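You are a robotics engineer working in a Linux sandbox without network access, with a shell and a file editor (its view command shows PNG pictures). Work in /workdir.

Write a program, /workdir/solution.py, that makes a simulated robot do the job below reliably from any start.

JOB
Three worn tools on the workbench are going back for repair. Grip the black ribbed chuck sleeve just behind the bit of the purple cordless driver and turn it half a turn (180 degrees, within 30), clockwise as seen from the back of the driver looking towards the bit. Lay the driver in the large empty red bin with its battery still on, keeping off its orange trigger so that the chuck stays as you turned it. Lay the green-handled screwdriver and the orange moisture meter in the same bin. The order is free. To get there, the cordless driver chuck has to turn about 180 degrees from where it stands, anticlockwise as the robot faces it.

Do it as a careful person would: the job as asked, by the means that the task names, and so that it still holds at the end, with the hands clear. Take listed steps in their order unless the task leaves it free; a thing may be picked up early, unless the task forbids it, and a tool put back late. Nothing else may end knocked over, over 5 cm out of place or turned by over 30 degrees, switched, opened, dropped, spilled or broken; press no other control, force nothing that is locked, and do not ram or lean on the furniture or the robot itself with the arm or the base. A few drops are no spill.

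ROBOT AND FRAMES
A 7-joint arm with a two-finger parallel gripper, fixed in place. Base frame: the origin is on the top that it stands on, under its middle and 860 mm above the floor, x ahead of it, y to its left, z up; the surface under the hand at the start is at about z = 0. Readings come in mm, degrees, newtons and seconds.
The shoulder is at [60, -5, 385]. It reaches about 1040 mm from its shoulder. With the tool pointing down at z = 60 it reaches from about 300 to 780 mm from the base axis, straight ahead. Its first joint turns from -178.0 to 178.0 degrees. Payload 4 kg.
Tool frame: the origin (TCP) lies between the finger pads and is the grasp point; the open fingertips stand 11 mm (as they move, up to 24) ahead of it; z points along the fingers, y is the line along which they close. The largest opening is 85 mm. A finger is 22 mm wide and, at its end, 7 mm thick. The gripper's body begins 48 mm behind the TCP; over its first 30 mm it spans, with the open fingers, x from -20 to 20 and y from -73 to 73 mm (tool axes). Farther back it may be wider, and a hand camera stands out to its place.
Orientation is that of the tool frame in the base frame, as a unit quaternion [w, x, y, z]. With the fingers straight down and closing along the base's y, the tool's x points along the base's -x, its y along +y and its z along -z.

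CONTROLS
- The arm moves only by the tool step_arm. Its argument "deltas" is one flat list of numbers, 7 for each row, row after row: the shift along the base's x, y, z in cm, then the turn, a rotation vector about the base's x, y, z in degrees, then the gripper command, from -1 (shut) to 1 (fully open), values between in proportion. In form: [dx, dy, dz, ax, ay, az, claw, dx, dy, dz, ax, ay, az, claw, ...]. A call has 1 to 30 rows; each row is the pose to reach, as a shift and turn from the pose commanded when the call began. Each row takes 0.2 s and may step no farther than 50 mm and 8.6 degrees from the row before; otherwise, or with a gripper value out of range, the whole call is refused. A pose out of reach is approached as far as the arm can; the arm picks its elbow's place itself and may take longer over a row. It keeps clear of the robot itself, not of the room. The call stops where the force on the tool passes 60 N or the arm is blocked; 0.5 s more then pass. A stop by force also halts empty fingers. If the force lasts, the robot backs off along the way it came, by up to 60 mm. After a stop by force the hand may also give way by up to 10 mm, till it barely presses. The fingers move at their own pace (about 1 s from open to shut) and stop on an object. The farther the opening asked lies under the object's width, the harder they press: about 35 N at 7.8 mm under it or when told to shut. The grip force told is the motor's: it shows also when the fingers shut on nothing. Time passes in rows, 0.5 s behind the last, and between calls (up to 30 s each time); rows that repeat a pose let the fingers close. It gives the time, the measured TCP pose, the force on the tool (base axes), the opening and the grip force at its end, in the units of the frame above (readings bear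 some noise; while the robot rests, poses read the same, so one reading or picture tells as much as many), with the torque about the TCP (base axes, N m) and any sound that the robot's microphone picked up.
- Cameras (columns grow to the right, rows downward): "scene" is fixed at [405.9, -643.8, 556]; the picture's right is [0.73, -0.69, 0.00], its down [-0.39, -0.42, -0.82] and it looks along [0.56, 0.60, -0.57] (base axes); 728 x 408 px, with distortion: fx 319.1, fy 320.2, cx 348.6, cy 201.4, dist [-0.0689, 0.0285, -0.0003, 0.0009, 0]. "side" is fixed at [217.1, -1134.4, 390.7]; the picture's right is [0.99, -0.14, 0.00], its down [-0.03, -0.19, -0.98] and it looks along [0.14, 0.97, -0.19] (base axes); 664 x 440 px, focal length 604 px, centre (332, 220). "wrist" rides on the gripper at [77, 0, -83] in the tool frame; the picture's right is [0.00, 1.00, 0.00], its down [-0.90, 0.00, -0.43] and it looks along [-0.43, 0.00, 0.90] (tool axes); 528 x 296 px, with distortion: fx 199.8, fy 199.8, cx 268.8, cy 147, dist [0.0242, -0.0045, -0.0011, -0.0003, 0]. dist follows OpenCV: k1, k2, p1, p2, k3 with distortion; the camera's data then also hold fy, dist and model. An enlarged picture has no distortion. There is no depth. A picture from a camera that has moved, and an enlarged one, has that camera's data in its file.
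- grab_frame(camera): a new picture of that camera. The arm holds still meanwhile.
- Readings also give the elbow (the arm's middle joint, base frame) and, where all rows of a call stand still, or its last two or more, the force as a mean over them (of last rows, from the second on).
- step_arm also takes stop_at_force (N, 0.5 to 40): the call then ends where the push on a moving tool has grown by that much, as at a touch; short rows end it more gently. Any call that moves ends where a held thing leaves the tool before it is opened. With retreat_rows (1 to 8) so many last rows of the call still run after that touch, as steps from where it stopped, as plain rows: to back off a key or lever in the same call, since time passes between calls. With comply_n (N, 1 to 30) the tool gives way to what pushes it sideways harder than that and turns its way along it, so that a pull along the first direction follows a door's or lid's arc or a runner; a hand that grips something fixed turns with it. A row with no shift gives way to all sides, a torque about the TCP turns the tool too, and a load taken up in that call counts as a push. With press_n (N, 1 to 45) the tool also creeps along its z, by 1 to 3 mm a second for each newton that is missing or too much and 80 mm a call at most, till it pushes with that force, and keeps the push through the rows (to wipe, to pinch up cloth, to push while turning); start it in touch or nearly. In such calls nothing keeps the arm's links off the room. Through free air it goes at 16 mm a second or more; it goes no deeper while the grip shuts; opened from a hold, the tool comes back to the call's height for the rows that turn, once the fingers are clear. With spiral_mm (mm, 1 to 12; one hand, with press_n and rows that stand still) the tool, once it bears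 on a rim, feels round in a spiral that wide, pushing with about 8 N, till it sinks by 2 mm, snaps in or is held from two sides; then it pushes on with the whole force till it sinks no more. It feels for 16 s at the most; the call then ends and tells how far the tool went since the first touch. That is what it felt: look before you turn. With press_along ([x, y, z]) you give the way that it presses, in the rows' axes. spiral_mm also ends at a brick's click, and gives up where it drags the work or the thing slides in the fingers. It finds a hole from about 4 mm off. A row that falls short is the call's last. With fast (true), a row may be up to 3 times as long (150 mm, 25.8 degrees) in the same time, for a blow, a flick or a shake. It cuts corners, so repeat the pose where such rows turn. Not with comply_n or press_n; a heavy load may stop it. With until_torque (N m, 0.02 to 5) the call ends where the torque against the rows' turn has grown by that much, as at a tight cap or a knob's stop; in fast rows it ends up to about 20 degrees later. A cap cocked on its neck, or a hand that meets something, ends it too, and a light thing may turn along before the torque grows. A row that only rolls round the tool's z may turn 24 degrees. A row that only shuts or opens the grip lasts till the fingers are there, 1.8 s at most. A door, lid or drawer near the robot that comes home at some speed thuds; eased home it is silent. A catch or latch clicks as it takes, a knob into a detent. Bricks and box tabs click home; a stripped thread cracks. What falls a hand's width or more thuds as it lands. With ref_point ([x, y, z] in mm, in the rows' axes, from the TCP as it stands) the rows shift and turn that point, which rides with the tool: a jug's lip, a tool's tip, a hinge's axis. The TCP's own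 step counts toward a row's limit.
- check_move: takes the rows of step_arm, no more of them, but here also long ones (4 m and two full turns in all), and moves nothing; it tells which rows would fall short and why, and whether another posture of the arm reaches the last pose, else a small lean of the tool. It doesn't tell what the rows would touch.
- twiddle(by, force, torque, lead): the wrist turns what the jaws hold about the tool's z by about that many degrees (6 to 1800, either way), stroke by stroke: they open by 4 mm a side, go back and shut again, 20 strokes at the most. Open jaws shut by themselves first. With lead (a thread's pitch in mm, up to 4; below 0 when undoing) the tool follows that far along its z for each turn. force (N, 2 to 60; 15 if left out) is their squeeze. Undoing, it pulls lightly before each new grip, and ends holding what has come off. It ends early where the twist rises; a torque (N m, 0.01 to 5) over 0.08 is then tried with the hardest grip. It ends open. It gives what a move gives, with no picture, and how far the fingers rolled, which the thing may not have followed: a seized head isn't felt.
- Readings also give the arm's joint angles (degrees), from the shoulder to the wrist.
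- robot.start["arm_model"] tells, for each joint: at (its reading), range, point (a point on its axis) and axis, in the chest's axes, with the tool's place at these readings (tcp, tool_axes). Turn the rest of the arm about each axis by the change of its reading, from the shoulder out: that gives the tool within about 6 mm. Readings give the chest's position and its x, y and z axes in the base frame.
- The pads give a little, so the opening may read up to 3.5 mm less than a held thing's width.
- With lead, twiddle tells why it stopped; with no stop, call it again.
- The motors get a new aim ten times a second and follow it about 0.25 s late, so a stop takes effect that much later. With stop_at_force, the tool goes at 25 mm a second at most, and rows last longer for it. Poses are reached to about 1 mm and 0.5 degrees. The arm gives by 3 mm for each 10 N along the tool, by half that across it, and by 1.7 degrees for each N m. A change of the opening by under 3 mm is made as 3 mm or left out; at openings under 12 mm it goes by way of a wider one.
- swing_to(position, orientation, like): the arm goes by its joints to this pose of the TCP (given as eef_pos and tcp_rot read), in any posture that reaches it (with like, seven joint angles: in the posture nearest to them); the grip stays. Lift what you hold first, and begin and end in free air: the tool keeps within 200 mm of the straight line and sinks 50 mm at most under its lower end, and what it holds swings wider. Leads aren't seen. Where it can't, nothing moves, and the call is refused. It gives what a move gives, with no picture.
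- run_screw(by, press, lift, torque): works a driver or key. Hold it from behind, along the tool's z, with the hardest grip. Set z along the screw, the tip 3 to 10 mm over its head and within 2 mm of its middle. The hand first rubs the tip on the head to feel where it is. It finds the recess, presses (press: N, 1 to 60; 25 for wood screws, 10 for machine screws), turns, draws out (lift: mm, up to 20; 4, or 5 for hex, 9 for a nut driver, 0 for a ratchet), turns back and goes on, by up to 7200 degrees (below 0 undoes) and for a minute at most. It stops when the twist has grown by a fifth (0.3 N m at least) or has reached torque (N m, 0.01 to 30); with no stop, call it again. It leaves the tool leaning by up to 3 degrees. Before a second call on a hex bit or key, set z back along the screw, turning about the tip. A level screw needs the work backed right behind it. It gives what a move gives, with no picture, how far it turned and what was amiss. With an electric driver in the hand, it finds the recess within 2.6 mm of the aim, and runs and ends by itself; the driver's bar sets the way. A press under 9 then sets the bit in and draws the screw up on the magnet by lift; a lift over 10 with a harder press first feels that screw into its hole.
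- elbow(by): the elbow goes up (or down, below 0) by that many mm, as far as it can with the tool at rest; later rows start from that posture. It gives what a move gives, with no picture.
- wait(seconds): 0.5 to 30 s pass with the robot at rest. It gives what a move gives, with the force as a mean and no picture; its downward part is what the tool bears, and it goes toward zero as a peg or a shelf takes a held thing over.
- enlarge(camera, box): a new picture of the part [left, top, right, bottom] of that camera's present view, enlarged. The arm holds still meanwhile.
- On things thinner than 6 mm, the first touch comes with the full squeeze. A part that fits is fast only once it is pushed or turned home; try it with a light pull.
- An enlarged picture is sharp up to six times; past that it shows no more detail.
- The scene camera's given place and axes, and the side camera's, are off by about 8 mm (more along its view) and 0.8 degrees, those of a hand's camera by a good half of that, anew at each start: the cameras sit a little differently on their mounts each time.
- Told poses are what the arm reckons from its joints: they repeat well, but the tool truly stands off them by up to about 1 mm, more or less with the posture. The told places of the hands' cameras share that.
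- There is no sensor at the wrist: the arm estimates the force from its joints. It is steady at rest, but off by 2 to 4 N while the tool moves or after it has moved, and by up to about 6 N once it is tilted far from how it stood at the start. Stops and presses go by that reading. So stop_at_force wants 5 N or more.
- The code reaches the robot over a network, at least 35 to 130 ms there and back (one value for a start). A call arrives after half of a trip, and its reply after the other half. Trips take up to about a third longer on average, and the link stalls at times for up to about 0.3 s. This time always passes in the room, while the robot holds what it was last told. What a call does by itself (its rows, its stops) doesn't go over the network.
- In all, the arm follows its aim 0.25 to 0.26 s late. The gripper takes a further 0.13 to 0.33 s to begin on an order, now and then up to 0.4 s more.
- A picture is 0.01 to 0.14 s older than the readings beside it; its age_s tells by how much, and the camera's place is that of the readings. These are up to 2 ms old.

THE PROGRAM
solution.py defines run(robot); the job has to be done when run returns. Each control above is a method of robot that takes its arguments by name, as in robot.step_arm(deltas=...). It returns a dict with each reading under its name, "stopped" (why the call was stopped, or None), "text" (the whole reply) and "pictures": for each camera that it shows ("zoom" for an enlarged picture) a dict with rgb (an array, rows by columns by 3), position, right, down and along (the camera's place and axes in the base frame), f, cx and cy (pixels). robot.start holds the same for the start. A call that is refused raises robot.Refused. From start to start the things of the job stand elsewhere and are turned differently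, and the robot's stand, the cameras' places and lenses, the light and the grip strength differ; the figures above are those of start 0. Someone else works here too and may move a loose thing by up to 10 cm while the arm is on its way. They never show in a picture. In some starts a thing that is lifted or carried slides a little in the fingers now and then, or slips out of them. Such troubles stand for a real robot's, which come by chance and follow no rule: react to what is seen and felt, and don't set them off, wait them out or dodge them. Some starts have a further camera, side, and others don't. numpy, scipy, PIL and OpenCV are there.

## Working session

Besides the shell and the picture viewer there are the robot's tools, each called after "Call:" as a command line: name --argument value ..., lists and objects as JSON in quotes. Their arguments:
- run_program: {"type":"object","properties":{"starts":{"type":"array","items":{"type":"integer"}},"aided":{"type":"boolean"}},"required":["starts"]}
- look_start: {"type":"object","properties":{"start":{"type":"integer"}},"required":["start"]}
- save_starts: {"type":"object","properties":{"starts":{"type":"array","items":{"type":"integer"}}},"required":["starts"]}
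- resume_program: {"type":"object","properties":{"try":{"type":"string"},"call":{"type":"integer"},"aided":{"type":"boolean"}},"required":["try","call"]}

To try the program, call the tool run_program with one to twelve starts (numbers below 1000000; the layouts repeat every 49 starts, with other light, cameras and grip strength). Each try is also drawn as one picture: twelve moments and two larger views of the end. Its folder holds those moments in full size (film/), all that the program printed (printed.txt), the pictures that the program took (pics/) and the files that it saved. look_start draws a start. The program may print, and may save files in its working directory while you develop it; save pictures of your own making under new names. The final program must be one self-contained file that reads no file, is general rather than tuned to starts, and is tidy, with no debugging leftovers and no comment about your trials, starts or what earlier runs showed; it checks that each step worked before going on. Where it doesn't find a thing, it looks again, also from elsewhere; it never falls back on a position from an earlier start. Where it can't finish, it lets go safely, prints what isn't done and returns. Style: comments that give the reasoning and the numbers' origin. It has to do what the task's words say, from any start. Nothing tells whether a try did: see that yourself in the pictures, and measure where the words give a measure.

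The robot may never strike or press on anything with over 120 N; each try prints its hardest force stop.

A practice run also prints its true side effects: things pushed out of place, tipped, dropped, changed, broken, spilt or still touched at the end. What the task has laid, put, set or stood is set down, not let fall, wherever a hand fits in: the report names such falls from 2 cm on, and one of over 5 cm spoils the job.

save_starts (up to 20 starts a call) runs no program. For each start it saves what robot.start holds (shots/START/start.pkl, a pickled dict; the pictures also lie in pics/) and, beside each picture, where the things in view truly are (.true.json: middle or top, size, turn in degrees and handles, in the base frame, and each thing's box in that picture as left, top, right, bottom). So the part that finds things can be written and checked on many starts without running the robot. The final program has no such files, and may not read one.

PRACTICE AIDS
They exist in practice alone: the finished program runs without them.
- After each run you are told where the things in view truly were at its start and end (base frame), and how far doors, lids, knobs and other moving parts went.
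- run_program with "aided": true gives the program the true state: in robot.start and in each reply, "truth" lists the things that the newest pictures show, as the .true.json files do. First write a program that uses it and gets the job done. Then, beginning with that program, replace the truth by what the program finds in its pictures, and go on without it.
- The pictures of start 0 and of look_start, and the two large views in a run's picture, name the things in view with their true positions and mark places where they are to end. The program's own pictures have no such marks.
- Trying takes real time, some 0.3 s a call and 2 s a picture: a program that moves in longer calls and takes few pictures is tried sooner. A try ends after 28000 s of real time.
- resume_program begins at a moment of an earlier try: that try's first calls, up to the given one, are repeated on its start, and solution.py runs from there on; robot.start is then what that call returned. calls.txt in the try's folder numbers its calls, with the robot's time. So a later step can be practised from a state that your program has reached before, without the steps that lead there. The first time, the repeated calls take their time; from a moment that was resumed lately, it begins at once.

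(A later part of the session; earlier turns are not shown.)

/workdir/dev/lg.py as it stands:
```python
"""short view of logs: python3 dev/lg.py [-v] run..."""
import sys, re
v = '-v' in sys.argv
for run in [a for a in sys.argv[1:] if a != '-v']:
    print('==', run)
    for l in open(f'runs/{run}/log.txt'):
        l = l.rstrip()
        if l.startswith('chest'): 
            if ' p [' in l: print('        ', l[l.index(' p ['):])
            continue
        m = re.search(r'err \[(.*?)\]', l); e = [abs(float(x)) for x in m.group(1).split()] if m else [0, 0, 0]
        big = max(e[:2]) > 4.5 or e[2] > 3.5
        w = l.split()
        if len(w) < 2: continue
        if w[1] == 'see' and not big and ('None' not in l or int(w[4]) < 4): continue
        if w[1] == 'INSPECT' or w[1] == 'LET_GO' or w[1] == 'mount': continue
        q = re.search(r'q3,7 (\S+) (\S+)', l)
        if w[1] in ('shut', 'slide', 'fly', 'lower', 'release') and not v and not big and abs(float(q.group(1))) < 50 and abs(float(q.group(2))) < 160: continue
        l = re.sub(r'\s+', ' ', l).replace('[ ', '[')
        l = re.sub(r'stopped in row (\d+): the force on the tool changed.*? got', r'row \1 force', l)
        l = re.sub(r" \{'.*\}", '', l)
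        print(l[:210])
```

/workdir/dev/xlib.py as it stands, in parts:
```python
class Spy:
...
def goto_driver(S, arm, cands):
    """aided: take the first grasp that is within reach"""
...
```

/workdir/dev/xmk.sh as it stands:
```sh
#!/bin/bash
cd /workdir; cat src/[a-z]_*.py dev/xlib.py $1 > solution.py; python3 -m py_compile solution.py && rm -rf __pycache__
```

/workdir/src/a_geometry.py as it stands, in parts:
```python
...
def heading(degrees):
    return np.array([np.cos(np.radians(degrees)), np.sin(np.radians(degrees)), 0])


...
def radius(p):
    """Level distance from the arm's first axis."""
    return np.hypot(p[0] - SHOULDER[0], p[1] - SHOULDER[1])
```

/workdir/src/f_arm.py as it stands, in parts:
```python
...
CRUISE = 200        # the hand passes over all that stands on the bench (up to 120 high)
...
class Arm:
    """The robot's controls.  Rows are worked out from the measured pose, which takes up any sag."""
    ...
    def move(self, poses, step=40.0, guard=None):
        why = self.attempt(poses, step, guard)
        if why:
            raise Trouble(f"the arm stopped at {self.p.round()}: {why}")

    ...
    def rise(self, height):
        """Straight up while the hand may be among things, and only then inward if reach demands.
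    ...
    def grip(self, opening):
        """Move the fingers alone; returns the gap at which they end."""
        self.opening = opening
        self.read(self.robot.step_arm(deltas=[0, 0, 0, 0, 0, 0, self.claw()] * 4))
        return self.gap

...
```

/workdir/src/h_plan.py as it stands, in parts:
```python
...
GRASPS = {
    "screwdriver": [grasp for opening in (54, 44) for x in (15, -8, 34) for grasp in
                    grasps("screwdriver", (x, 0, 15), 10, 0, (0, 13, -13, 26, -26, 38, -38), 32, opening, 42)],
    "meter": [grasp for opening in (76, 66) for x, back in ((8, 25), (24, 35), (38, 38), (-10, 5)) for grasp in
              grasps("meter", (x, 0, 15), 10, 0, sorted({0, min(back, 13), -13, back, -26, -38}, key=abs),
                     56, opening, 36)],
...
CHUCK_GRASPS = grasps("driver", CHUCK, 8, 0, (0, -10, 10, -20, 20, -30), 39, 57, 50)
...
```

```bash
cd /workdir && for r in 020_start0 020_start2 020_start3 020_start36 020_start4 020_start6 021_start3 022_start11 022_start3 022_start4 022_start8; do echo "== $r"; grep -v "^ *\[" runs/$r/printed.txt | cut -c1-170 | tail -5; done; cat dev/x1.py dev/x2.py
```

```text
== 020_start0
r 763 lean 0 az 0 gap 37.5 force 35
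POP at 25 mm/s [ 635.1  459.  -179.4]
== 020_start2
r 763 lean 0 az 0 gap 38.0 force 28
POP at 25 mm/s [ 635.1  459.  -179.4]
== 020_start3
r 842 lean 0 az 0 gap 37.4 force 25
POP at 15 mm/s [ 158.1  809.2 -134.2]
== 020_start36
r 763 lean 0 az 0 gap 37.9 force 28
POP at 15 mm/s [ 636.1  460.  -179.4]
== 020_start4
r 843 lean 0 az 0 gap 38.0 force 33
POP at 7.5 mm/s [ 735.1  460.  -179.4]
== 020_start6
r 763 lean 0 az 0 gap 37.6 force 41
POP at 25 mm/s [ 635.1  460.  -179.4]
== 021_start3
9 [157.5, 713.7, 40.0] [-135.    -9.7   -9.3] F [-2.1, 0.6, -5.7] M [-0.82, -0.48, 0.45] 54.2 pack [74.0, 900.0, 34.0] chuck [136.0, 694.0, 34.0] -0.0 90 [ 154.   834.2 -
12 [159.4, 713.4, 42.2] [-135.1  -10.   -12.3] F [-1.1, -1.6, -9.1] M [-0.49, -0.3, 0.34] 55.4 pack [76.0, 900.0, 34.0] chuck [138.0, 694.0, 35.0] -0.0 90 [ 156.   833.2 
wait [159.5, 713.9, 43.1] [-135.1  -10.   -12.3] F [-0.4, -1.0, -8.3] M [-0.4, -0.2, -0.2] 55.4 pack [77.0, 901.0, 35.0] chuck [138.0, 695.0, 36.0] -0.0 90 [ 156.9  834.1
('drag', 2) [159.1, 711.0, 42.2] [-135.7   -9.7  -12.5] F [1.3, -3.3, -7.1] M [0.22, 0.12, -0.02] 55.4 pack [79.0, 900.0, 34.0] chuck [137.0, 693.0, 34.0] -0.0 90 [ 157.7
('drag', 5) [159.2, 711.1, 42.2] [-135.5   -9.7  -11.6] F [1.0, -3.4, -3.2] M [0.11, -0.1, -0.06] 55.4 pack [77.0, 900.0, 34.0] chuck [138.0, 693.0, 34.0] 0.0 90 [ 157.8 
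== 022_start11
r 843 lean 0 az 0 gap 37.6 force 38
POP at 7.5 mm/s, pass 5 1 [ 737.1  463.  -179.4]
== 022_start3
r 842 lean 0 az 0 gap 37.8 force 25
POP at 5.0 mm/s, pass 3 1 [ 157.1  815.2 -134.2]
== 022_start4
r 843 lean 0 az 0 gap 38.0 force 34
POP at 7.5 mm/s, pass 0 2 [ 732.1  452.  -179.4]
== 022_start8
r 802 lean 0 az 0 gap 38.1 force 33
no pop [ 696.  479. -180.]

def run(robot):
    S = Spy(robot); arm = Arm(S)
    g, pose = goto_driver(S, arm, CHUCK_GRASPS)
    d = heading(pose[2] + 65); count = 0
    def go(step, n): S.step_arm(deltas=np.ravel([[*(d * step * i / 10), 0, 0, 0, -1] for i in range(1, n + 1)]).tolist())
    for step, passes in ((0.6, 8), (1.0, 8), (1.5, 8)):
        for k in range(passes):
            for j in range(3):
                go(step, int(round(12 / step))); count += 1
                if S.pop: print('POP at', step * 5, 'mm/s, pass', k, j, S.pose()); return
            go(-36 / 8, 8)
            if S.pop: print('POP going back', step * 5, 'mm/s, pass', k, S.pose()); return
    print('no pop', S.pose())
def run(robot):
    S = Spy(robot); arm = Arm(S); arm.opening = 30
    def sw(tag, p, R, like=True):
        t = S.last['time']
        try:
            kw = dict(like=posture(p, R).tolist()) if like is True else dict(like=list(like))
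            r = S.swing_to(position=p.tolist(), orientation=np.roll(Rotation.from_matrix(R).as_quat(), 1).tolist(), **kw); arm.read(r)
            print(tag, 'ok %.0fs' % (r['time'] - t), r['eef_pos'], r['joint angles'], r['stopped'], [l for l in r['text'].split('\n') if ':' not in l[:16]])
        except robot.Refused as e: print(tag, 'refused', e)
    print(robot.start['joint angles'], list(robot.start))
    g=Grasp('bin',(-40,168,62),14,180,0,4,30,34); p,R=g.reach(np.array([918,-9.9,71.9]))
    p, R = drawn_in(at_height(p, 360), R)
    sw('direct', p, R)
    # flip it on purpose and come back
    for q in (drawn_in(np.array([500., 100, 360]), hand(11)), camera_over(np.array([850., 0, 0]), 420), drawn_in(np.array([400., 300, 260]), hand(120, 20))):
        sw('to', *q); like = posture(*q); like[4] = 150; like[5] *= -1; like[6] = wrap(like[6] + 180); like[2] = 30
        sw('flip', *q, like=like); sw('back', *q)
```

```bash
cd /workdir && cat dev/lay.py | head -30; python3 dev/lay.py 2>/dev/null | cut -c1-150 | head -50; grep -h "CARRY.*driver spot\|DRAG.*driver" runs/025*/log.txt | grep -v screwdr | cut -c1-170
```

```text
import json,glob,pickle,os,numpy as np
def truth(s):
    T={}
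    for f in glob.glob(f'shots/{s}/pics/*.true.json'):
        for t in json.load(open(f))['things']: T[t['name']]=t
    return T
if __name__=='__main__':
  names=set()
  for s in range(40):
    T=truth(s); st=pickle.load(open(f'shots/{s}/start.pkl','rb'))
    names|=set(T)
    def f(n):
        t=T.get(n)
        if not t: return '-'
        return str([int(v) for v in t.get('centre',t.get('top'))])+' y%d'%t.get('yaw',0)+(' t%d'%t['tilt'] if t.get('tilt') else '')
    c=T.get('cordless driver chuck',{})
    print(s,'drv',f('cordless driver'),'ch',c.get('pivot'),c.get('axis'),c.get('now'),'| met',f('moisture meter'),'| sd',f('cross screwdriver'),'| bin',f('bad parts bin'),T.get('bad parts bin',{}).get('size'),[round(v) for v in st['eef_pos']],list(st['pictures'])[2:])
  print(names)
0 drv [635, 467, 34] y180 t90 ch [550.0, 400.0, 34.0] [-1.0, 0.0, 0.0] -0.0 | met [608, 275, 14] y-115 | sd [290, -85, 15] y23 | bin [772, -6, 4] y172
1 drv [850, -189, 34] y135 t90 ch [742.0, -177.0, 34.0] [-0.71, 0.71, 0.0] -0.0 | met [709, -307, 14] y13 | sd [153, -206, 15] y-24 | bin [605, -605, 
2 drv [635, 467, 34] y180 t90 ch [550.0, 400.0, 34.0] [-1.0, 0.0, 0.0] -0.0 | met [514, 247, 14] y157 | sd [375, 209, 15] y-111 | bin [745, -2, 4] y18
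3 drv [154, 815, 34] y-135 t90 ch [141.0, 707.0, 34.0] [-0.71, -0.71, 0.0] -0.0 | met [315, 409, 14] y52 | sd [197, 218, 15] y40 | bin [520, 520, 4] y
4 drv [735, 467, 34] y180 t90 ch [650.0, 400.0, 34.0] [-1.0, 0.0, 0.0] -0.0 | met [555, 208, 14] y-140 | sd [590, 11, 15] y76 | bin [892, 0, 4] y74 [2
5 drv [735, 467, 34] y180 t90 ch [650.0, 400.0, 34.0] [-1.0, 0.0, 0.0] -0.0 | met [524, 335, 14] y119 | sd [465, -26, 15] y-63 | bin [779, -40, 4] y-9
6 drv [635, 467, 34] y180 t90 ch [550.0, 400.0, 34.0] [-1.0, 0.0, 0.0] -0.0 | met [405, 365, 14] y158 | sd [448, 108, 15] y124 | bin [711, -24, 4] y2 
7 drv [735, 467, 34] y180 t90 ch [650.0, 400.0, 34.0] [-1.0, 0.0, 0.0] -0.0 | met [568, 185, 14] y-20 | sd [355, 13, 15] y161 | bin [919, -11, 4] y-10
8 drv [685, 467, 34] y180 t90 ch [600.0, 400.0, 34.0] [-1.0, 0.0, 0.0] -0.0 | met [546, 283, 14] y-92 | sd [503, 29, 15] y-157 | bin [817, -15, 4] y17
9 drv [467, -635, 34] y90 t90 ch [400.0, -550.0, 34.0] [0.0, 1.0, 0.0] -0.0 | met [73, -250, 14] y-175 | sd [14, -508, 15] y-150 | bin [-1, -745, 4] y
10 drv [635, 467, 34] y180 t90 ch [550.0, 400.0, 34.0] [-1.0, 0.0, 0.0] -0.0 | met [440, 360, 14] y134 | sd [327, -44, 15] y120 | bin [644, 8, 4] y54 
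11 drv [735, 467, 34] y180 t90 ch [650.0, 400.0, 34.0] [-1.0, 0.0, 0.0] -0.0 | met [500, 307, 14] y-150 | sd [410, -84, 15] y10 | bin [835, -32, 4] y8
12 drv [685, 467, 34] y180 t90 ch [600.0, 400.0, 34.0] [-1.0, 0.0, 0.0] -0.0 | met [501, 232, 14] y-60 | sd [330, -112, 15] y169 | bin [784, -8, 4] y-
13 drv [635, 467, 34] y180 t90 ch [550.0, 400.0, 34.0] [-1.0, 0.0, 0.0] -0.0 | met [430, 325, 14] y151 | sd [478, 44, 15] y163 | bin [745, -2, 4] y180
14 drv [685, 467, 34] y180 t90 ch [600.0, 400.0, 34.0] [-1.0, 0.0, 0.0] -0.0 | met [555, 96, 14] y30 | sd [469, -52, 15] y8 | bin [795, -2, 4] y180 [2
15 drv [685, 467, 34] y180 t90 ch [600.0, 400.0, 34.0] [-1.0, 0.0, 0.0] -0.0 | met [398, 352, 14] y0 | sd [339, -59, 15] y-158 | bin [892, -6, 4] y-10
16 drv [685, 467, 34] y180 t90 ch [600.0, 400.0, 34.0] [-1.0, 0.0, 0.0] -0.0 | met [645, 243, 14] y-69 | sd [447, 139, 15] y-65 | bin [712, -26, 4] y9
17 drv [685, 467, 34] y180 t90 ch [600.0, 400.0, 34.0] [-1.0, 0.0, 0.0] -0.0 | met [544, 308, 14] y-90 | sd [380, 47, 15] y-94 | bin [921, 15, 4] y91 
18 drv [685, 467, 34] y180 t90 ch [600.0, 400.0, 34.0] [-1.0, 0.0, 0.0] -0.0 | met [444, 222, 14] y172 | sd [499, -15, 15] y25 | bin [811, -13, 4] y-9
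19 drv [850, -189, 34] y135 t90 ch [742.0, -177.0, 34.0] [-0.71, 0.71, 0.0] -0.0 | met [629, -168, 14] y-108 | sd [169, -189, 15] y77 | bin [596, -598
20 drv [685, 467, 34] y180 t90 ch [600.0, 400.0, 34.0] [-1.0, 0.0, 0.0] -0.0 | met [419, 293, 14] y-7 | sd [327, -20, 15] y153 | bin [731, 17, 4] y77 
21 drv [685, 467, 34] y180 t90 ch [600.0, 400.0, 34.0] [-1.0, 0.0, 0.0] -0.0 | met [535, 260, 14] y70 | sd [439, -42, 15] y64 | bin [795, -2, 4] y180 
22 drv [685, 467, 34] y180 t90 ch [600.0, 400.0, 34.0] [-1.0, 0.0, 0.0] -0.0 | met [491, 327, 14] y106 | sd [440, 13, 15] y-9 | bin [741, -11, 4] y-17
23 drv [468, -685, 34] y90 t90 ch [400.0, -600.0, 34.0] [0.0, 1.0, 0.0] -0.0 | met [398, -504, 14] y-50 | sd [7, -245, 15] y-173 | bin [-4, -886, 4] y
24 drv [885, -225, 34] y135 t90 ch [778.0, -212.0, 34.0] [-0.71, 0.71, 0.0] -0.0 | met [769, -353, 14] y46 | sd [174, -218, 15] y-86 | bin [660, -687,
25 drv [815, -154, 34] y135 t90 ch [707.0, -141.0, 34.0] [-0.71, 0.71, 0.0] -0.0 | met [580, -79, 14] y71 | sd [108, -220, 15] y-169 | bin [412, -426,
26 drv [685, 467, 34] y180 t90 ch [600.0, 400.0, 34.0] [-1.0, 0.0, 0.0] -0.0 | met [536, 170, 14] y-73 | sd [488, -57, 15] y-64 | bin [833, 9, 4] y77 
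27 drv [635, 467, 34] y180 t90 ch [550.0, 400.0, 34.0] [-1.0, 0.0, 0.0] -0.0 | met [485, 273, 14] y89 | sd [340, 51, 15] y-14 | bin [690, -10, 4] y-10
28 drv [735, 467, 34] y180 t90 ch [650.0, 400.0, 34.0] [-1.0, 0.0, 0.0] -0.0 | met [478, 272, 14] y-96 | sd [630, 75, 15] y94 | bin [888, -23, 4] y-85
29 drv [468, -685, 34] y90 t90 ch [400.0, -600.0, 34.0] [0.0, 1.0, 0.0] -0.0 | met [369, -427, 14] y-38 | sd [34, -251, 15] y-98 | bin [-1, -795, 4] y
30 drv [735, 467, 34] y180 t90 ch [650.0, 400.0, 34.0] [-1.0, 0.0, 0.0] -0.0 | met [469, -5, 14] y32 | sd [613, 150, 15] y-93 | bin [875, -2, 4] y-3 [
31 drv [685, 467, 34] y180 t90 ch [600.0, 400.0, 34.0] [-1.0, 0.0, 0.0] -0.0 | met [373, 393, 14] y-92 | sd [460, -30, 15] y101 | bin [795, -2, 4] y18
32 drv [635, 467, 34] y180 t90 ch [550.0, 400.0, 34.0] [-1.0, 0.0, 0.0] -0.0 | met [387, 178, 14] y93 | sd [320, -77, 15] y-92 | bin [756, -9, 4] y-10
33 drv [685, 467, 34] y180 t90 ch [600.0, 400.0, 34.0] [-1.0, 0.0, 0.0] -0.0 | met [480, 399, 14] y-133 | sd [442, 186, 15] y-39 | bin [822, -36, 4] y
34 drv [685, 467, 34] y180 t90 ch [600.0, 400.0, 34.0] [-1.0, 0.0, 0.0] -0.0 | met [517, 22, 14] y60 | sd [262, -98, 15] y166 | bin [834, -30, 4] y92 
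35 drv [468, -785, 34] y90 t90 ch [400.0, -700.0, 34.0] [0.0, 1.0, 0.0] -0.0 | met [66, -608, 14] y141 | sd [61, -259, 15] y75 | bin [-1, -895, 4] y90
36 drv [635, 467, 34] y180 t90 ch [550.0, 400.0, 34.0] [-1.0, 0.0, 0.0] -0.0 | met [540, 157, 14] y-174 | sd [282, -44, 15] y126 | bin [779, -18, 4] y
37 drv [785, 467, 34] y180 t90 ch [700.0, 400.0, 34.0] [-1.0, 0.0, 0.0] -0.0 | met [521, 290, 14] y142 | sd [355, -58, 15] y-166 | bin [863, -6, 4] y8
38 drv [850, -189, 34] y135 t90 ch [742.0, -177.0, 34.0] [-0.71, 0.71, 0.0] -0.0 | met [438, -240, 14] y-4 | sd [190, -202, 15] y-174 | bin [596, -598
39 drv [885, -225, 34] y135 t90 ch [778.0, -212.0, 34.0] [-0.71, 0.71, 0.0] -0.0 | met [541, -297, 14] y23 | sd [144, -295, 15] y-49 | bin [672, -675,
{'moisture meter power switch', 'parts bin', 'cordless driver', 'cordless driver trigger', 'box of wood screws', 'black screw', 'square outlet box', '
  268 DRAG #112 score 23 driver spot [110  85] az 180 lean 0 open 57 way 2 to [ 712.8 -196.7  135.3] target None
  389 CARRY #151 score 13 driver spot [ 0 -2] az 264 lean 24 open 72 way 5 to [ 663.3 -170.7  112.2] target [ 411.2 -509.2   24.5]
  252 DRAG #106 score 24 driver spot [110  85] az 0 lean 0 open 57 way 2 to [ 586.   435.5 -179.8] target None
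  349 CARRY #140 score 12 driver spot [ 0 -2] az 84 lean -12 open 72 way 6 to [ 520.4  390.7 -179.9] target [596.8 -50.1  50.2]
  258 DRAG #112 score 24 driver spot [110  85] az 0 lean 0 open 57 way 2 to [605.9 411.  180. ] target None
  369 CARRY #148 score 21 driver spot [ 0 -2] az 264 lean 24 open 72 way 4 to [ 565.9  375.1 -195.7] target [ 681.2 -103.4   98.8]
  278 DRAG #110 score 24 driver spot [110  85] az 180 lean 10 open 57 way 2 to [ 714.4 -196.4  135.5] target None
  414 CARRY #150 score 15 driver spot [ 0 -2] az 264 lean 24 open 72 way 6 to [ 662.3 -190.1   96.3] target [ 384.7 -534.3   37.1]
  318 DRAG #136 score 25 driver spot [110  85] az 0 lean 0 open 57 way 2 to [ 133.8  677.5 -134.8] target None
  323 DRAG #147 score 12 driver spot [110  85] az 180 lean 10 open 57 way 2 to [ 343.2 -619.4   90.2] target None
  486 CARRY #201 score 19 driver spot [ 0 -2] az 264 lean 24 open 72 way 14 to [ 255.2 -596.4   -5.8] target [  -0.1 -566.1  -89.2]
  220 DRAG #92 score 24 driver spot [110  85] az 0 lean -10 open 57 way 2 to [ 638.8  359.1 -179.5] target None
  359 CARRY #133 score 20 driver spot [ 0 -2] az 264 lean 12 open 72 way 8 to [ 583.6  312.7 -235.2] target [658.4 -82.5  85.9]
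  290 DRAG #133 score 24 driver spot [110  85] az 0 lean 0 open 57 way 2 to [ 623.4  386.8 -179.7] target None
  414 CARRY #171 score 19 driver spot [ 0 -2] az 264 lean 24 open 72 way 4 to [ 585.2  354.9 -203.6] target [680.2 -66.3  88.4]
  288 DRAG #131 score 25 driver spot [110  85] az 0 lean 0 open 57 way 2 to [ 621.   386.7 -179.8] target None
  416 CARRY #171 score 21 driver spot [ 0 -2] az 264 lean 24 open 72 way 4 to [ 581.9  350.3 -203.7] target [687.  -71.5  73.4]
```

```bash
cd /workdir && cat > dev/x4.py <<'EOF'
def run(robot):
    S = Spy(robot); arm = Arm(S)
    g, pose = goto_driver(S, arm, CHUCK_GRASPS)
    d = heading(pose[2] + 35)
    n = next(k for k in range(300) if radius(pose + k * d) < 680)
    p0, R0 = arm.p - 2 * Z, arm.R
    arm.move([(p0, R0), (p0 + n * d, R0)], 0.3, guard=25)
    print('dragged', n, 'pop', S.pop, 't', S.last['time'])
    if S.pop: return
    arm.grip(57); arm.rise(CRUISE)
    g, pose = goto_driver(S, arm, GRASPS['driver'])
    d = heading(pose[2] + 55); z = [0.0]
    def go(step, n): S.step_arm(deltas=np.ravel([[*(d * step * i / 10), 0, 0, 0, -1] for i in range(1, n + 1)]).tolist())
    def height(h):
        S.step_arm(deltas=np.ravel([[0, 0, (h - z[0]) * i / 120, 0, 0, 0, -1] for i in range(1, 13)] + [[0, 0, (h - z[0]) / 10, 0, 0, 0, -1]] * 2).tolist()); z[0] = h
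        return 'dz %g Fz %.0f' % (h, S.last['wrist_force'][2])
    k = int(abs(robot.start['eef_pos'][2]) * 10) % 3
    order = ([3, -2, 0.5] * 2)[k:k + 3]
    done = []
    for h, step in [(h, s) for s in (2, 5) for h in order]:
        note = height(h)
        for k in range(5):
            go(step, 40 // step)
            if S.pop: print('ok', done, 'POP', note, step * 5, 'mm/s pass', k); return
            go(-2, 20)
            if S.pop: print('ok', done, 'POP going back', note, 'pass', k); return
        done.append((note, step * 5))
    print('no pop', done)
EOF
dev/xmk.sh dev/x4.py
```

```text
(no output)
```

Call:
run_program --starts '[3,4,11,36]' --aided true

```text
start 3: the program ran to its end; ended at 226 s after 48 calls; force stops 0; side effects: pack came off; driver is still touched; picture: runs/027_start3/film.png
truly, at the start (base frame, mm): cordless driver chuck middle [132.0, 698.0, 34.0], turned to -0.0 degrees (shut 0.0, open 360.0); cross screwdriver middle [197.0, 218.0, 15.0], turned 40.0 degrees; bad parts bin top [520.0, 520.0, 4.0], turned -142.0 degrees; cordless driver middle [154.0, 815.0, 34.0], turned -135.0 degrees; moisture meter middle [315.0, 409.0, 14.0], turned 52.0 degrees; moisture meter power switch middle [347.0, 384.0, 44.0], turned to -0.0 degrees (shut 0.0, open 50.0)
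truly, at the end (base frame, mm): cordless driver chuck middle [111.0, 505.0, 33.0], turned to -0.4 degrees (shut 0.0, open 360.0); cross screwdriver middle [197.0, 218.0, 15.0], turned 40.0 degrees; bad parts bin top [520.0, 520.0, 4.0], turned -142.0 degrees; cordless driver middle [134.0, 622.0, 33.0], turned -136.0 degrees; moisture meter middle [315.0, 409.0, 14.0], turned 52.0 degrees; cordless driver trigger middle [129.0, 591.0, 33.0], slid to -0.0 (shut 0.0, open 8.0); battery pack middle [51.0, 718.0, 34.0], turned -136.0 degrees; cordless driver direction switch middle [217.0, 545.0, 41.0], turned to 0.0 degrees (shut 0.0, open 50.0); box of wood screws middle [-78.0, 813.0, 30.0], turned 43.0 degrees; battery pack middle [-127.0, 580.0, 84.0], turned 45.0 degrees; battery charger cord middle [-170.0, 745.0, 55.0]; treated block middle [-28.0, 368.0, 19.0], turned 46.0 degrees; moisture meter power switch middle [347.0, 384.0, 44.0], turned to -0.0 degrees (shut 0.0, open 50.0); first nail middle [428.0, 817.0, 102.0], slid to 0.0 (shut 0.0, open 25.0); black screw middle [470.0, 760.0, 102.0], slid to 0.0 (shut 0.0, open 25.0); pine block middle [49.0, 290.0, 19.0], turned 46.0 degrees
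truly, parts that move: cordless driver chuck turns from 0 (shut) to 360 (open) degrees: -0 at the start, -0.4 to -0 on the way, -0.4 at the end; moisture meter power switch turns from 0 (shut) to 50 (open) degrees: -0 at the start, -0 to -0 on the way, -0 at the end; cordless driver direction switch turns from 0 (shut) to 50 (open) degrees: 0 at the start, 0 to 0 on the way, 0 at the end; first nail slides from 0 (shut) to 25 (open) mm: 0 at the start, 0 to 0 on the way, 0 at the end; black screw slides from 0 (shut) to 25 (open) mm: 0 at the start, 0 to 0 on the way, 0 at the end; label printer text dial turns from 0 (shut) to 120 (open) degrees: 0 at the start, 0 to 0 on the way, 0 at the end; second nail slides from 0 (shut) to 25 (open) mm: 0 at the start, 0 to 0 on the way, 0 at the end; cordless driver trigger slides from 0 (shut) to 8 (open) mm: -0 at the start, -0 to -0 on the way, -0 at the end
r 842 lean 0 az 0 gap 37.8 force 25
dragged 163 pop False t 138.0
r 684 lean 0 az 84 gap 44.1 force 24
    ['heard: pop']
ok [('dz 3 Fz -6', 10)] POP dz -2 Fz 4 10 mm/s pass 0

start 4: the program ran to its end; ended at 431 s after 100 calls; force stops 0; side effects: driver is still touched; picture: runs/027_start4/film.png
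truly, at the start (base frame, mm): cordless driver chuck middle [637.0, 400.0, 34.0], turned to -0.0 degrees (shut 0.0, open 360.0); cross screwdriver middle [590.0, 11.0, 15.0], turned 76.0 degrees; bad parts bin top [892.0, 0.0, 4.0], turned 74.0 degrees; cordless driver middle [735.0, 467.0, 34.0], turned 180.0 degrees; moisture meter middle [555.0, 208.0, 14.0], turned -140.0 degrees
truly, at the end (base frame, mm): cordless driver chuck middle [504.0, 303.0, 34.0], turned to 1.0 degrees (shut 0.0, open 360.0); cross screwdriver middle [590.0, 11.0, 15.0], turned 76.0 degrees; bad parts bin top [892.0, 0.0, 4.0], turned 74.0 degrees; cordless driver middle [603.0, 369.0, 34.0], turned 179.0 degrees; moisture meter middle [554.0, 181.0, 14.0], turned -127.0 degrees; cordless driver trigger middle [578.0, 351.0, 34.0], slid to -0.0 (shut 0.0, open 8.0); battery pack middle [610.0, 491.0, 34.0], turned 179.0 degrees; cordless driver direction switch middle [607.0, 256.0, 40.0], turned to 0.0 degrees (shut 0.0, open 50.0); moisture meter power switch middle [521.0, 205.0, 44.0], turned to -0.0 degrees (shut 0.0, open 50.0); box of wood screws middle [570.0, 630.0, 30.0], turned -2.0 degrees; battery pack middle [370.0, 500.0, 84.0], turned 0.0 degrees; battery charger cord middle [457.0, 647.0, 55.0]; first nail middle [930.0, 275.0, 102.0], slid to 0.0 (shut 0.0, open 25.0); treated block middle [290.0, 280.0, 19.0], turned 1.0 degrees; battery charger plug middle [480.0, 680.0, 200.0], turned 0.0 degrees; black screw middle [920.0, 205.0, 102.0], slid to 0.0 (shut 0.0, open 25.0)
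truly, parts that move: cordless driver chuck turns from 0 (shut) to 360 (open) degrees: -0 at the start, -0.1 to 1 on the way, 1 at the end; cordless driver direction switch turns from 0 (shut) to 50 (open) degrees: 0 at the start, 0 to 0 on the way, 0 at the end; cordless driver trigger slides from 0 (shut) to 8 (open) mm: -0 at the start, -0 to -0 on the way, -0 at the end; moisture meter power switch turns from 0 (shut) to 50 (open) degrees: -0 at the start, -0 to -0 on the way, -0 at the end; first nail slides from 0 (shut) to 25 (open) mm: 0 at the start, 0 to 0 on the way, 0 at the end; black screw slides from 0 (shut) to 25 (open) mm: 0 at the start, 0 to 0 on the way, 0 at the end; label printer text dial turns from 0 (shut) to 120 (open) degrees: 0 at the start, 0 to 0 on the way, 0 at the end
r 843 lean 0 az 0 gap 37.6 force 34
dragged 163 pop False t 144.9
r 682 lean 0 az 84 gap 43.9 force 34
no pop [('dz 3 Fz -5', 10), ('dz -2 Fz 2', 10), ('dz 0.5 Fz 0', 10), ('dz 3 Fz -6', 25), ('dz -2 Fz 3', 25), ('dz 0.5 Fz 1', 25)]

start 11: the program ran to its end; ended at 439 s after 101 calls; force stops 0; side effects: driver is still touched; picture: runs/027_start11/film.png
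truly, at the start (base frame, mm): cordless driver chuck middle [637.0, 400.0, 34.0], turned to -0.0 degrees (shut 0.0, open 360.0); cross screwdriver middle [410.0, -84.0, 15.0], turned 10.0 degrees; bad parts bin top [835.0, -32.0, 4.0], turned 89.0 degrees; cordless driver middle [735.0, 467.0, 34.0], turned 180.0 degrees; moisture meter middle [500.0, 307.0, 14.0], turned -150.0 degrees
truly, at the end (base frame, mm): cordless driver chuck middle [505.0, 305.0, 34.0], turned to -0.2 degrees (shut 0.0, open 360.0); cross screwdriver middle [410.0, -84.0, 15.0], turned 10.0 degrees; bad parts bin top [835.0, -32.0, 4.0], turned 89.0 degrees; cordless driver middle [604.0, 371.0, 34.0], turned 179.0 degrees; moisture meter middle [438.0, 235.0, 14.0], turned -138.0 degrees; cordless driver trigger middle [579.0, 353.0, 34.0], slid to -0.0 (shut 0.0, open 8.0); battery pack middle [610.0, 493.0, 34.0], turned 179.0 degrees; cordless driver direction switch middle [608.0, 258.0, 40.0], turned to 0.0 degrees (shut 0.0, open 50.0); box of wood screws middle [570.0, 630.0, 30.0], turned -2.0 degrees; moisture meter power switch middle [410.0, 265.0, 44.0], turned to 0.0 degrees (shut 0.0, open 50.0); battery pack middle [370.0, 500.0, 84.0], turned 0.0 degrees; battery charger cord middle [457.0, 647.0, 55.0]; first nail middle [930.0, 275.0, 102.0], slid to 0.0 (shut 0.0, open 25.0); treated block middle [289.0, 280.0, 19.0], turned 1.0 degrees; battery charger plug middle [480.0, 680.0, 200.0], turned 0.0 degrees; black screw middle [920.0, 205.0, 102.0], slid to 0.0 (shut 0.0, open 25.0)
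truly, parts that move: cordless driver chuck turns from 0 (shut) to 360 (open) degrees: -0 at the start, -0.2 to 0.2 on the way, -0.2 at the end; moisture meter power switch turns from 0 (shut) to 50 (open) degrees: -0 at the start, -0 to -0 on the way, 0 at the end; cordless driver direction switch turns from 0 (shut) to 50 (open) degrees: 0 at the start, 0 to 0 on the way, 0 at the end; cordless driver trigger slides from 0 (shut) to 8 (open) mm: -0 at the start, -0 to -0 on the way, -0 at the end; first nail slides from 0 (shut) to 25 (open) mm: 0 at the start, 0 to 0 on the way, 0 at the end; black screw slides from 0 (shut) to 25 (open) mm: 0 at the start, 0 to 0 on the way, 0 at the end; label printer text dial turns from 0 (shut) to 120 (open) degrees: 0 at the start, 0 to 0 on the way, 0 at the end
r 843 lean 0 az 0 gap 38.1 force 37
dragged 163 pop False t 147.8
r 683 lean 0 az 84 gap 44.0 force 37
no pop [('dz -2 Fz 4', 10), ('dz 0.5 Fz -1', 10), ('dz 3 Fz -5', 10), ('dz -2 Fz 3', 25), ('dz 0.5 Fz 1', 25), ('dz 3 Fz -5', 25)]

start 36: the program ran to its end; ended at 340 s after 84 calls; force stops 0; side effects: pack came off; driver is still touched; picture: runs/027_start36/film.png
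truly, at the start (base frame, mm): cordless driver chuck middle [537.0, 400.0, 34.0], turned to -0.0 degrees (shut 0.0, open 360.0); cross screwdriver middle [282.0, -44.0, 15.0], turned 126.0 degrees; bad parts bin top [779.0, -18.0, 4.0], turned -7.0 degrees; cordless driver middle [635.0, 467.0, 34.0], turned 180.0 degrees; moisture meter middle [540.0, 157.0, 14.0], turned -174.0 degrees; moisture meter power switch middle [535.0, 198.0, 44.0], turned to -0.0 degrees (shut 0.0, open 50.0); black screw middle [820.0, 205.0, 102.0], slid to 0.0 (shut 0.0, open 25.0); parts bin middle [779.0, -18.0, 35.0], turned -7.0 degrees; cordless driver direction switch middle [640.0, 354.0, 40.0], turned to 0.0 degrees (shut 0.0, open 50.0); first nail middle [830.0, 275.0, 102.0], slid to 0.0 (shut 0.0, open 25.0); brass screw middle [880.0, 205.0, 102.0], slid to 0.0 (shut 0.0, open 25.0)
truly, at the end (base frame, mm): cordless driver chuck middle [471.0, 349.0, 33.0], turned to -0.3 degrees (shut 0.0, open 360.0); cross screwdriver middle [282.0, -44.0, 15.0], turned 126.0 degrees; bad parts bin top [779.0, -18.0, 4.0], turned -7.0 degrees; cordless driver middle [570.0, 416.0, 33.0], turned 180.0 degrees; moisture meter middle [540.0, 157.0, 14.0], turned -174.0 degrees; cordless driver trigger middle [544.0, 398.0, 33.0], slid to -0.0 (shut 0.0, open 8.0); battery pack middle [563.0, 537.0, 34.0], turned 180.0 degrees; cordless driver direction switch middle [574.0, 303.0, 41.0], turned to 0.0 degrees (shut 0.0, open 50.0); box of wood screws middle [470.0, 630.0, 30.0], turned -2.0 degrees; moisture meter power switch middle [535.0, 198.0, 44.0], turned to -0.0 degrees (shut 0.0, open 50.0); first nail middle [830.0, 275.0, 102.0], slid to 0.0 (shut 0.0, open 25.0);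 battery charger cord middle [357.0, 647.0, 55.0]; label printer text dial middle [875.0, 558.0, 82.0], turned to 0.0 degrees (shut 0.0, open 120.0); battery pack middle [270.0, 500.0, 84.0], turned 0.0 degrees; label printer cord middle [828.0, 658.0, 57.0]; black screw middle [820.0, 205.0, 102.0], slid to 0.0 (shut 0.0, open 25.0)
truly, parts that move: cordless driver chuck turns from 0 (shut) to 360 (open) degrees: -0 at the start, -0.4 to -0 on the way, -0.3 at the end; moisture meter power switch turns from 0 (shut) to 50 (open) degrees: -0 at the start, -0 to -0 on the way, -0 at the end; black screw slides from 0 (shut) to 25 (open) mm: 0 at the start, 0 to 0 on the way, 0 at the end; cordless driver direction switch turns from 0 (shut) to 50 (open) degrees: 0 at the start, 0 to 0 on the way, 0 at the end; first nail slides from 0 (shut) to 25 (open) mm: 0 at the start, 0 to 0 on the way, 0 at the end; brass screw slides from 0 (shut) to 25 (open) mm: 0 at the start, 0 to 0 on the way, 0 at the end; cordless driver trigger slides from 0 (shut) to 8 (open) mm: -0 at the start, -0 to -0 on the way, -0 at the end; label printer text dial turns from 0 (shut) to 120 (open) degrees: 0 at the start, 0 to 0 on the way, 0 at the end
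r 763 lean 0 az 0 gap 37.9 force 29
dragged 84 pop False t 77.5
r 683 lean 0 az 84 gap 44.0 force 29
    ['heard: pop']
ok [('dz 0.5 Fz -0', 10), ('dz 3 Fz -3', 10), ('dz -2 Fz 1', 10), ('dz 0.5 Fz 2', 25), ('dz 3 Fz -3', 25)] POP going back dz -2 Fz 0 pass 0
```

```bash
cd /workdir && grep -H "left the tool\|HEARD\|tilt[1-8][0-9]\b" runs/02[3-5]*/log.txt | grep -v "tilt8[7-9]" | sed 's/runs\///; s/\/log.txt//' | sed 's/  */ /g' | cut -c1-230
```

```text
025_start3: 249 fly p [524.6 474. 96.8] att [ 92. -13. -0.1] F [-0.9, -0.1, -0.3] gap 33.5 q3,7 -46 30 M [-0.17, 0.03, 0.07] err [-2.3 -1.5 4.4] z112 tilt34
025_start3: 390 HEARD heard: pop #150
025_start35: 200 stop: stopped in row 7: the held thing left the tool; the commanded pose is now the measured one p [49.8, -309.0, 134.0] F [0.9, 2.6, -0.2] q [-122.0, 44.0, -39.2, 118.9, 33.6, 42.7, -47.7] gap 0.0
025_start35: 200 TROUBLE the arm stopped at [ 50. -309. 134.]: stopped in row 7: the held thing left the tool; the commanded pose is now the measured one
025_start35: 226 stop: stopped in row 13: the held thing left the tool; the commanded pose is now the measured one p [10.9, -442.0, 114.7] F [2.3, 3.5, 0.9] q [-113.7, 46.3, -26.0, 105.6, 32.2, 36.0, -71.9] gap 0.0
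025_start35: 226 TROUBLE the arm stopped at [ 11. -442. 115.]: stopped in row 13: the held thing left the tool; the commanded pose is now the measured one
025_start5: 242 stop: stopped in row 12: the held thing left the tool; the commanded pose is now the measured one p [567.9, 254.1, 97.5] F [-2.1, -1.5, 1.3] q [8.3, 60.8, -35.3, 78.7, 39.0, 52.8, 2.4] gap 28.8
025_start5: 242 TROUBLE the arm stopped at [568. 254. 98.]: stopped in row 12: the held thing left the tool; the commanded pose is now the measured one
```

```bash
cd /workdir && python3 dev/lg.py 025_start9 025_start10 | grep -v "shut\|slide\|release" | cut -c1-200 | head -70; cat dev/ed.py
```

```text
== 025_start9
 0 SURVEY #0
 7 see bin pic 0 [6.1 -741.3 -91. ] err [3.7 -7.1 -1. ]
 7 see driver pic 0 [493.2 -644.3 90. ] err [4.7 -8.2 -0. ] z34 tilt90
 76 WORK PLACE 33.23505352284329 [-27.9 -630.7 -90. ] [3] 4s
 76 CARRY #37 score 25 screwdriver spot [15 0] az 0 lean 0 open 54 way 1 to [64.6 -478.5 -150.5] target [64.6 -388.5 -180.5]
 130 DRAG #57 score 24 bin spot [-148. -46.7] az 270 lean 0 open 30 way 2 to [-27.9 -630.7 -90. ] target None
 160 CARRY #70 score 25 screwdriver spot [15 0] az 0 lean 0 open 54 way 1 to [64.3 -389.6 179. ] target [-53.2 -674.9 -36.5]
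 188 lower p [-40.2 -685.9 31.3] att [-37.9 0.5 0. ] F [-0.5, 2.2, 2.8] gap 33.3 q3,7 -34 48 M [-0.25, -0.03, 0.13] err [-5.4 -0.2 -0.3] z19 tilt0
 202 CARRY #91 score -1 meter spot [38 0] az 0 lean -13 open 66 way 1 to [74.2 -249.4 -85.5] target [14.2 -279.4 -85.5]
 223 fly p [17.6 -319.8 44.9] att [-85.4 -12.8 0.1] F [0.5, -0.5, -1.8] gap 56.1 q3,7 -21 -26 M [0.11, 0.2, 0.15] err [-4.6 -0.4 -0.5] z34 tilt0
 223 see meter pic 31 [14.6 -279. -85. ] err [-5. 0. -0.] z33 tilt0
 227 lower p [16.9 -320.9 25.7] att [-86. -13. -0.] F [-0.1, 0.7, 2.5] gap 56.1 q3,7 -19 -27 M [-0.07, -0.02, 0.11] err [-6.5 -0.3 0.5] z14 tilt0
 237 CARRY #109 score 6 meter spot [-10 0] az 0 lean -13 open 76 way 1 to [13.9 -283.4 -85.5] target [-120.9 -708. 130.5]
 262 stop: row 3 force p [-115.8, -716.8, 93.3] F [0.1, 0.6, -2.5] q [-101.7, 73.8, 24.8, 38.6, -38.8, 66.0, -106.3] gap 56.1
 275 TROUBLE the meter met something 64 mm above its place
 286 CARRY #133 score 6 meter spot [-10 0] az 0 lean -13 open 76 way 1 to [14.4 -282.3 -85.6] target [-120.9 -708. 130.5]
 312 stop: row 3 force p [-116.7, -716.6, 93.8] F [-0.5, 1.7, -3.0] q [-100.9, 74.2, 28.0, 38.3, -41.7, 67.1, -106.3] gap 56.1
 325 TROUBLE the meter met something 65 mm above its place
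 336 CARRY #157 score 6 meter spot [-10 0] az 0 lean -13 open 76 way 1 to [16.6 -283.5 -85.8] target [-120.9 -708. 130.5]
 362 stop: row 3 force p [-116.1, -716.9, 93.2] F [0.1, 1.7, -2.1] q [-100.5, 74.5, 30.0, 38.2, -44.0, 67.7, -104.8] gap 56.1
 375 TROUBLE the meter met something 64 mm above its place
 386 CARRY #181 score 6 meter spot [-10 0] az 0 lean -13 open 76 way 1 to [19.1 -282.4 -86.2] target [-120.9 -708. 130.5]
 413 stop: row 3 force p [-116.0, -716.3, 92.7] F [1.1, 0.1, -0.9] q [-100.1, 75.1, 32.4, 37.6, -46.3, 69.0, -104.0] gap 56.1
 426 TROUBLE the meter met something 63 mm above its place
 437 CARRY #205 score 6 meter spot [-10 0] az 0 lean -13 open 76 way 1 to [19.3 -282.2 -84.3] target [-120.9 -708. 130.5]
 463 stop: row 3 force p [-116.4, -717.4, 94.9] F [0.0, 1.0, -0.3] q [-99.4, 75.4, 35.2, 37.3, -48.8, 69.9, -105.1] gap 56.1
 476 TROUBLE the meter met something 66 mm above its place
 487 CARRY #229 score 6 meter spot [-10 0] az 0 lean -13 open 76 way 1 to [20. -280.5 -85.1] target [-120.9 -708. 130.5]
 513 stop: row 3 force p [-116.1, -717.0, 92.7] F [0.3, 2.2, -1.6] q [-98.8, 75.1, 35.9, 39.1, -50.1, 68.7, -104.0] gap 56.1
 526 TROUBLE the meter met something 63 mm above its place
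 537 CARRY #253 score 6 meter spot [-10 0] az 0 lean -13 open 76 way 1 to [22.1 -279.9 -86.5] target [-120.9 -708. 130.5]
 560 see bin pic 59 [-34.3 -624.9 -88.7] err [7.1 4.3 1.3]
 563 stop: row 3 force p [-116.8, -717.0, 92.9] F [-0.4, -0.5, -1.3] q [-99.0, 75.6, 36.8, 38.0, -50.9, 69.8, -103.9] gap 56.1
 576 TROUBLE the meter met something 64 mm above its place
 587 CARRY #277 score 6 meter spot [-10 0] az 0 lean -13 open 76 way 1 to [22.8 -278.9 -86.1] target [-120.9 -708. 130.5]
 613 stop: row 3 force p [-115.8, -716.7, 92.6] F [-1.0, 0.5, -1.1] q [-98.7, 75.5, 37.1, 38.3, -51.2, 69.7, -103.6] gap 56.1
 626 TROUBLE the meter met something 63 mm above its place
 637 CARRY #301 score 6 meter spot [-10 0] az 0 lean -13 open 76 way 1 to [24.2 -278.3 -86.1] target [-120.9 -708. 130.5]
 663 stop: row 4 force p [-118.3, -718.0, 91.9] F [-1.4, 1.3, -2.1] q [-98.9, 75.7, 37.4, 38.3, -51.8, 69.5, -102.7] gap 56.1
 676 TROUBLE the meter met something 63 mm above its place
 687 CARRY #325 score 6 meter spot [-10 0] az 0 lean -13 open 76 way 1 to [24.1 -277.1 -85.1] target [-120.9 -708. 130.5]
 713 stop: row 3 force p [-116.8, -717.1, 94.2] F [-0.1, 0.9, -1.6] q [-98.5, 75.9, 38.7, 37.3, -52.1, 70.8, -103.5] gap 56.1
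 726 stop: row 5 force p [25.8, -266.3, 28.7] F [-0.1, -0.2, -1.0] q [-89.3, 51.9, 7.5, 127.6, -15.4, 13.7, 25.0] gap 56.1
 726 TROUBLE the meter met something 65 mm above its place
 737 CARRY #349 score 6 meter spot [-10 0] az 0 lean -13 open 76 way 1 to [26.1 -276.6 -84.2] target [-120.9 -708. 130.5]
 763 stop: row 3 force p [-117.7, -715.3, 91.8] F [-0.4, 0.5, -2.9] q [-98.4, 75.9, 39.2, 38.3, -52.9, 70.5, -102.7] gap 56.1
 777 TROUBLE the meter met something 63 mm above its place
 788 CARRY #373 score 6 meter spot [-10 0] az 0 lean -13 open 76 way 1 to [28.8 -276.6 -84.4] target [-120.9 -708. 130.5]
 811 see bin pic 79 [-33.5 -627.1 -89.2] err [4.9 3.5 0.8]
 814 stop: row 3 force p [-117.0, -715.8, 93.3] F [-0.8, -0.3, -1.3] q [-98.3, 75.7, 39.1, 38.5, -53.1, 70.4, -102.7] gap 56.1
 827 stop: row 5 force p [29.1, -266.5, 27.3] F [0.9, -0.3, -1.5] q [-88.8, 52.0, 7.3, 128.2, -16.3, 12.5, 25.8] gap 56.1
 827 TROUBLE the meter met something 64 mm above its place
 838 CARRY #397 score 6 meter spot [-10 0] az 0 lean -13 open 76 way 1 to [29.9 -275.6 -84.5] target [-120.9 -708. 130.5]
 864 stop: row 4 force p [-116.7, -716.9, 93.2] F [-0.5, 1.0, -2.0] q [-98.3, 75.7, 39.0, 38.7, -53.3, 70.0, -102.3] gap 56.1
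 878 TROUBLE the meter met something 64 mm above its place
 889 CARRY #421 score 6 meter spot [-10 0] az 0 lean -13 open 76 way 1 to [30.5 -274.1 -84.1] target [-120.9 -708. 130.5]
 912 see bin pic 87 [-33.5 -626.4 -89. ] err [5.6 3.5 1. ]
 915 stop: row 4 force p [-117.5, -716.6, 92.1] F [0.9, 1.7, -2.8] q [-98.4, 75.9, 39.1, 38.4, -53.3, 70.2, -103.2] gap 56.1
 928 TROUBLE the meter met something 63 mm above its place
 940 CARRY #445 score 6 meter spot [-10 0] az 0 lean -13 open 76 way 1 to [31.2 -274.5 -83.3] target [-120.9 -708. 130.5]
 966 stop: row 4 force p [-117.6, -718.2, 91.9] F [0.1, 0.2, -1.2] q [-98.5, 76.0, 38.9, 38.2, -53.3, 70.1, -102.0] gap 56.1
 980 stop: row 4 force p [31.2, -264.0, 31.7] F [-0.1, 1.6, -0.7] q [-88.2, 51.3, 7.5, 128.3, -15.8, 13.6, 26.6] gap 56.1
 980 TROUBLE the meter met something 63 mm above its place
 990 DRAG #470 score 24 bin spot [-148. -23.3] az 270 lean 0 open 30 way 2 to [-9.4 -736.7 -90.5] target None
 1016 END turned 0.0 true -0.0 home [0.1 -742.7 -90. ] cpu 54
== 025_start10
 0 SURVEY #0
 10 see driver pic 0 [652.1 490.7 -179.3] err [-3.1 -5.7 0.7] z34 tilt90
 82 WORK PLACE 52.5 [643.2 9. 54.2] [1] 4s
def sub(p, *pairs):
    p='/workdir/'+p; s=open(p).read()
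    for a,b in pairs:
        assert s.count(a)==1,(p,a,s.count(a))
        s=s.replace(a,b)
    open(p,'w').write(s)
```

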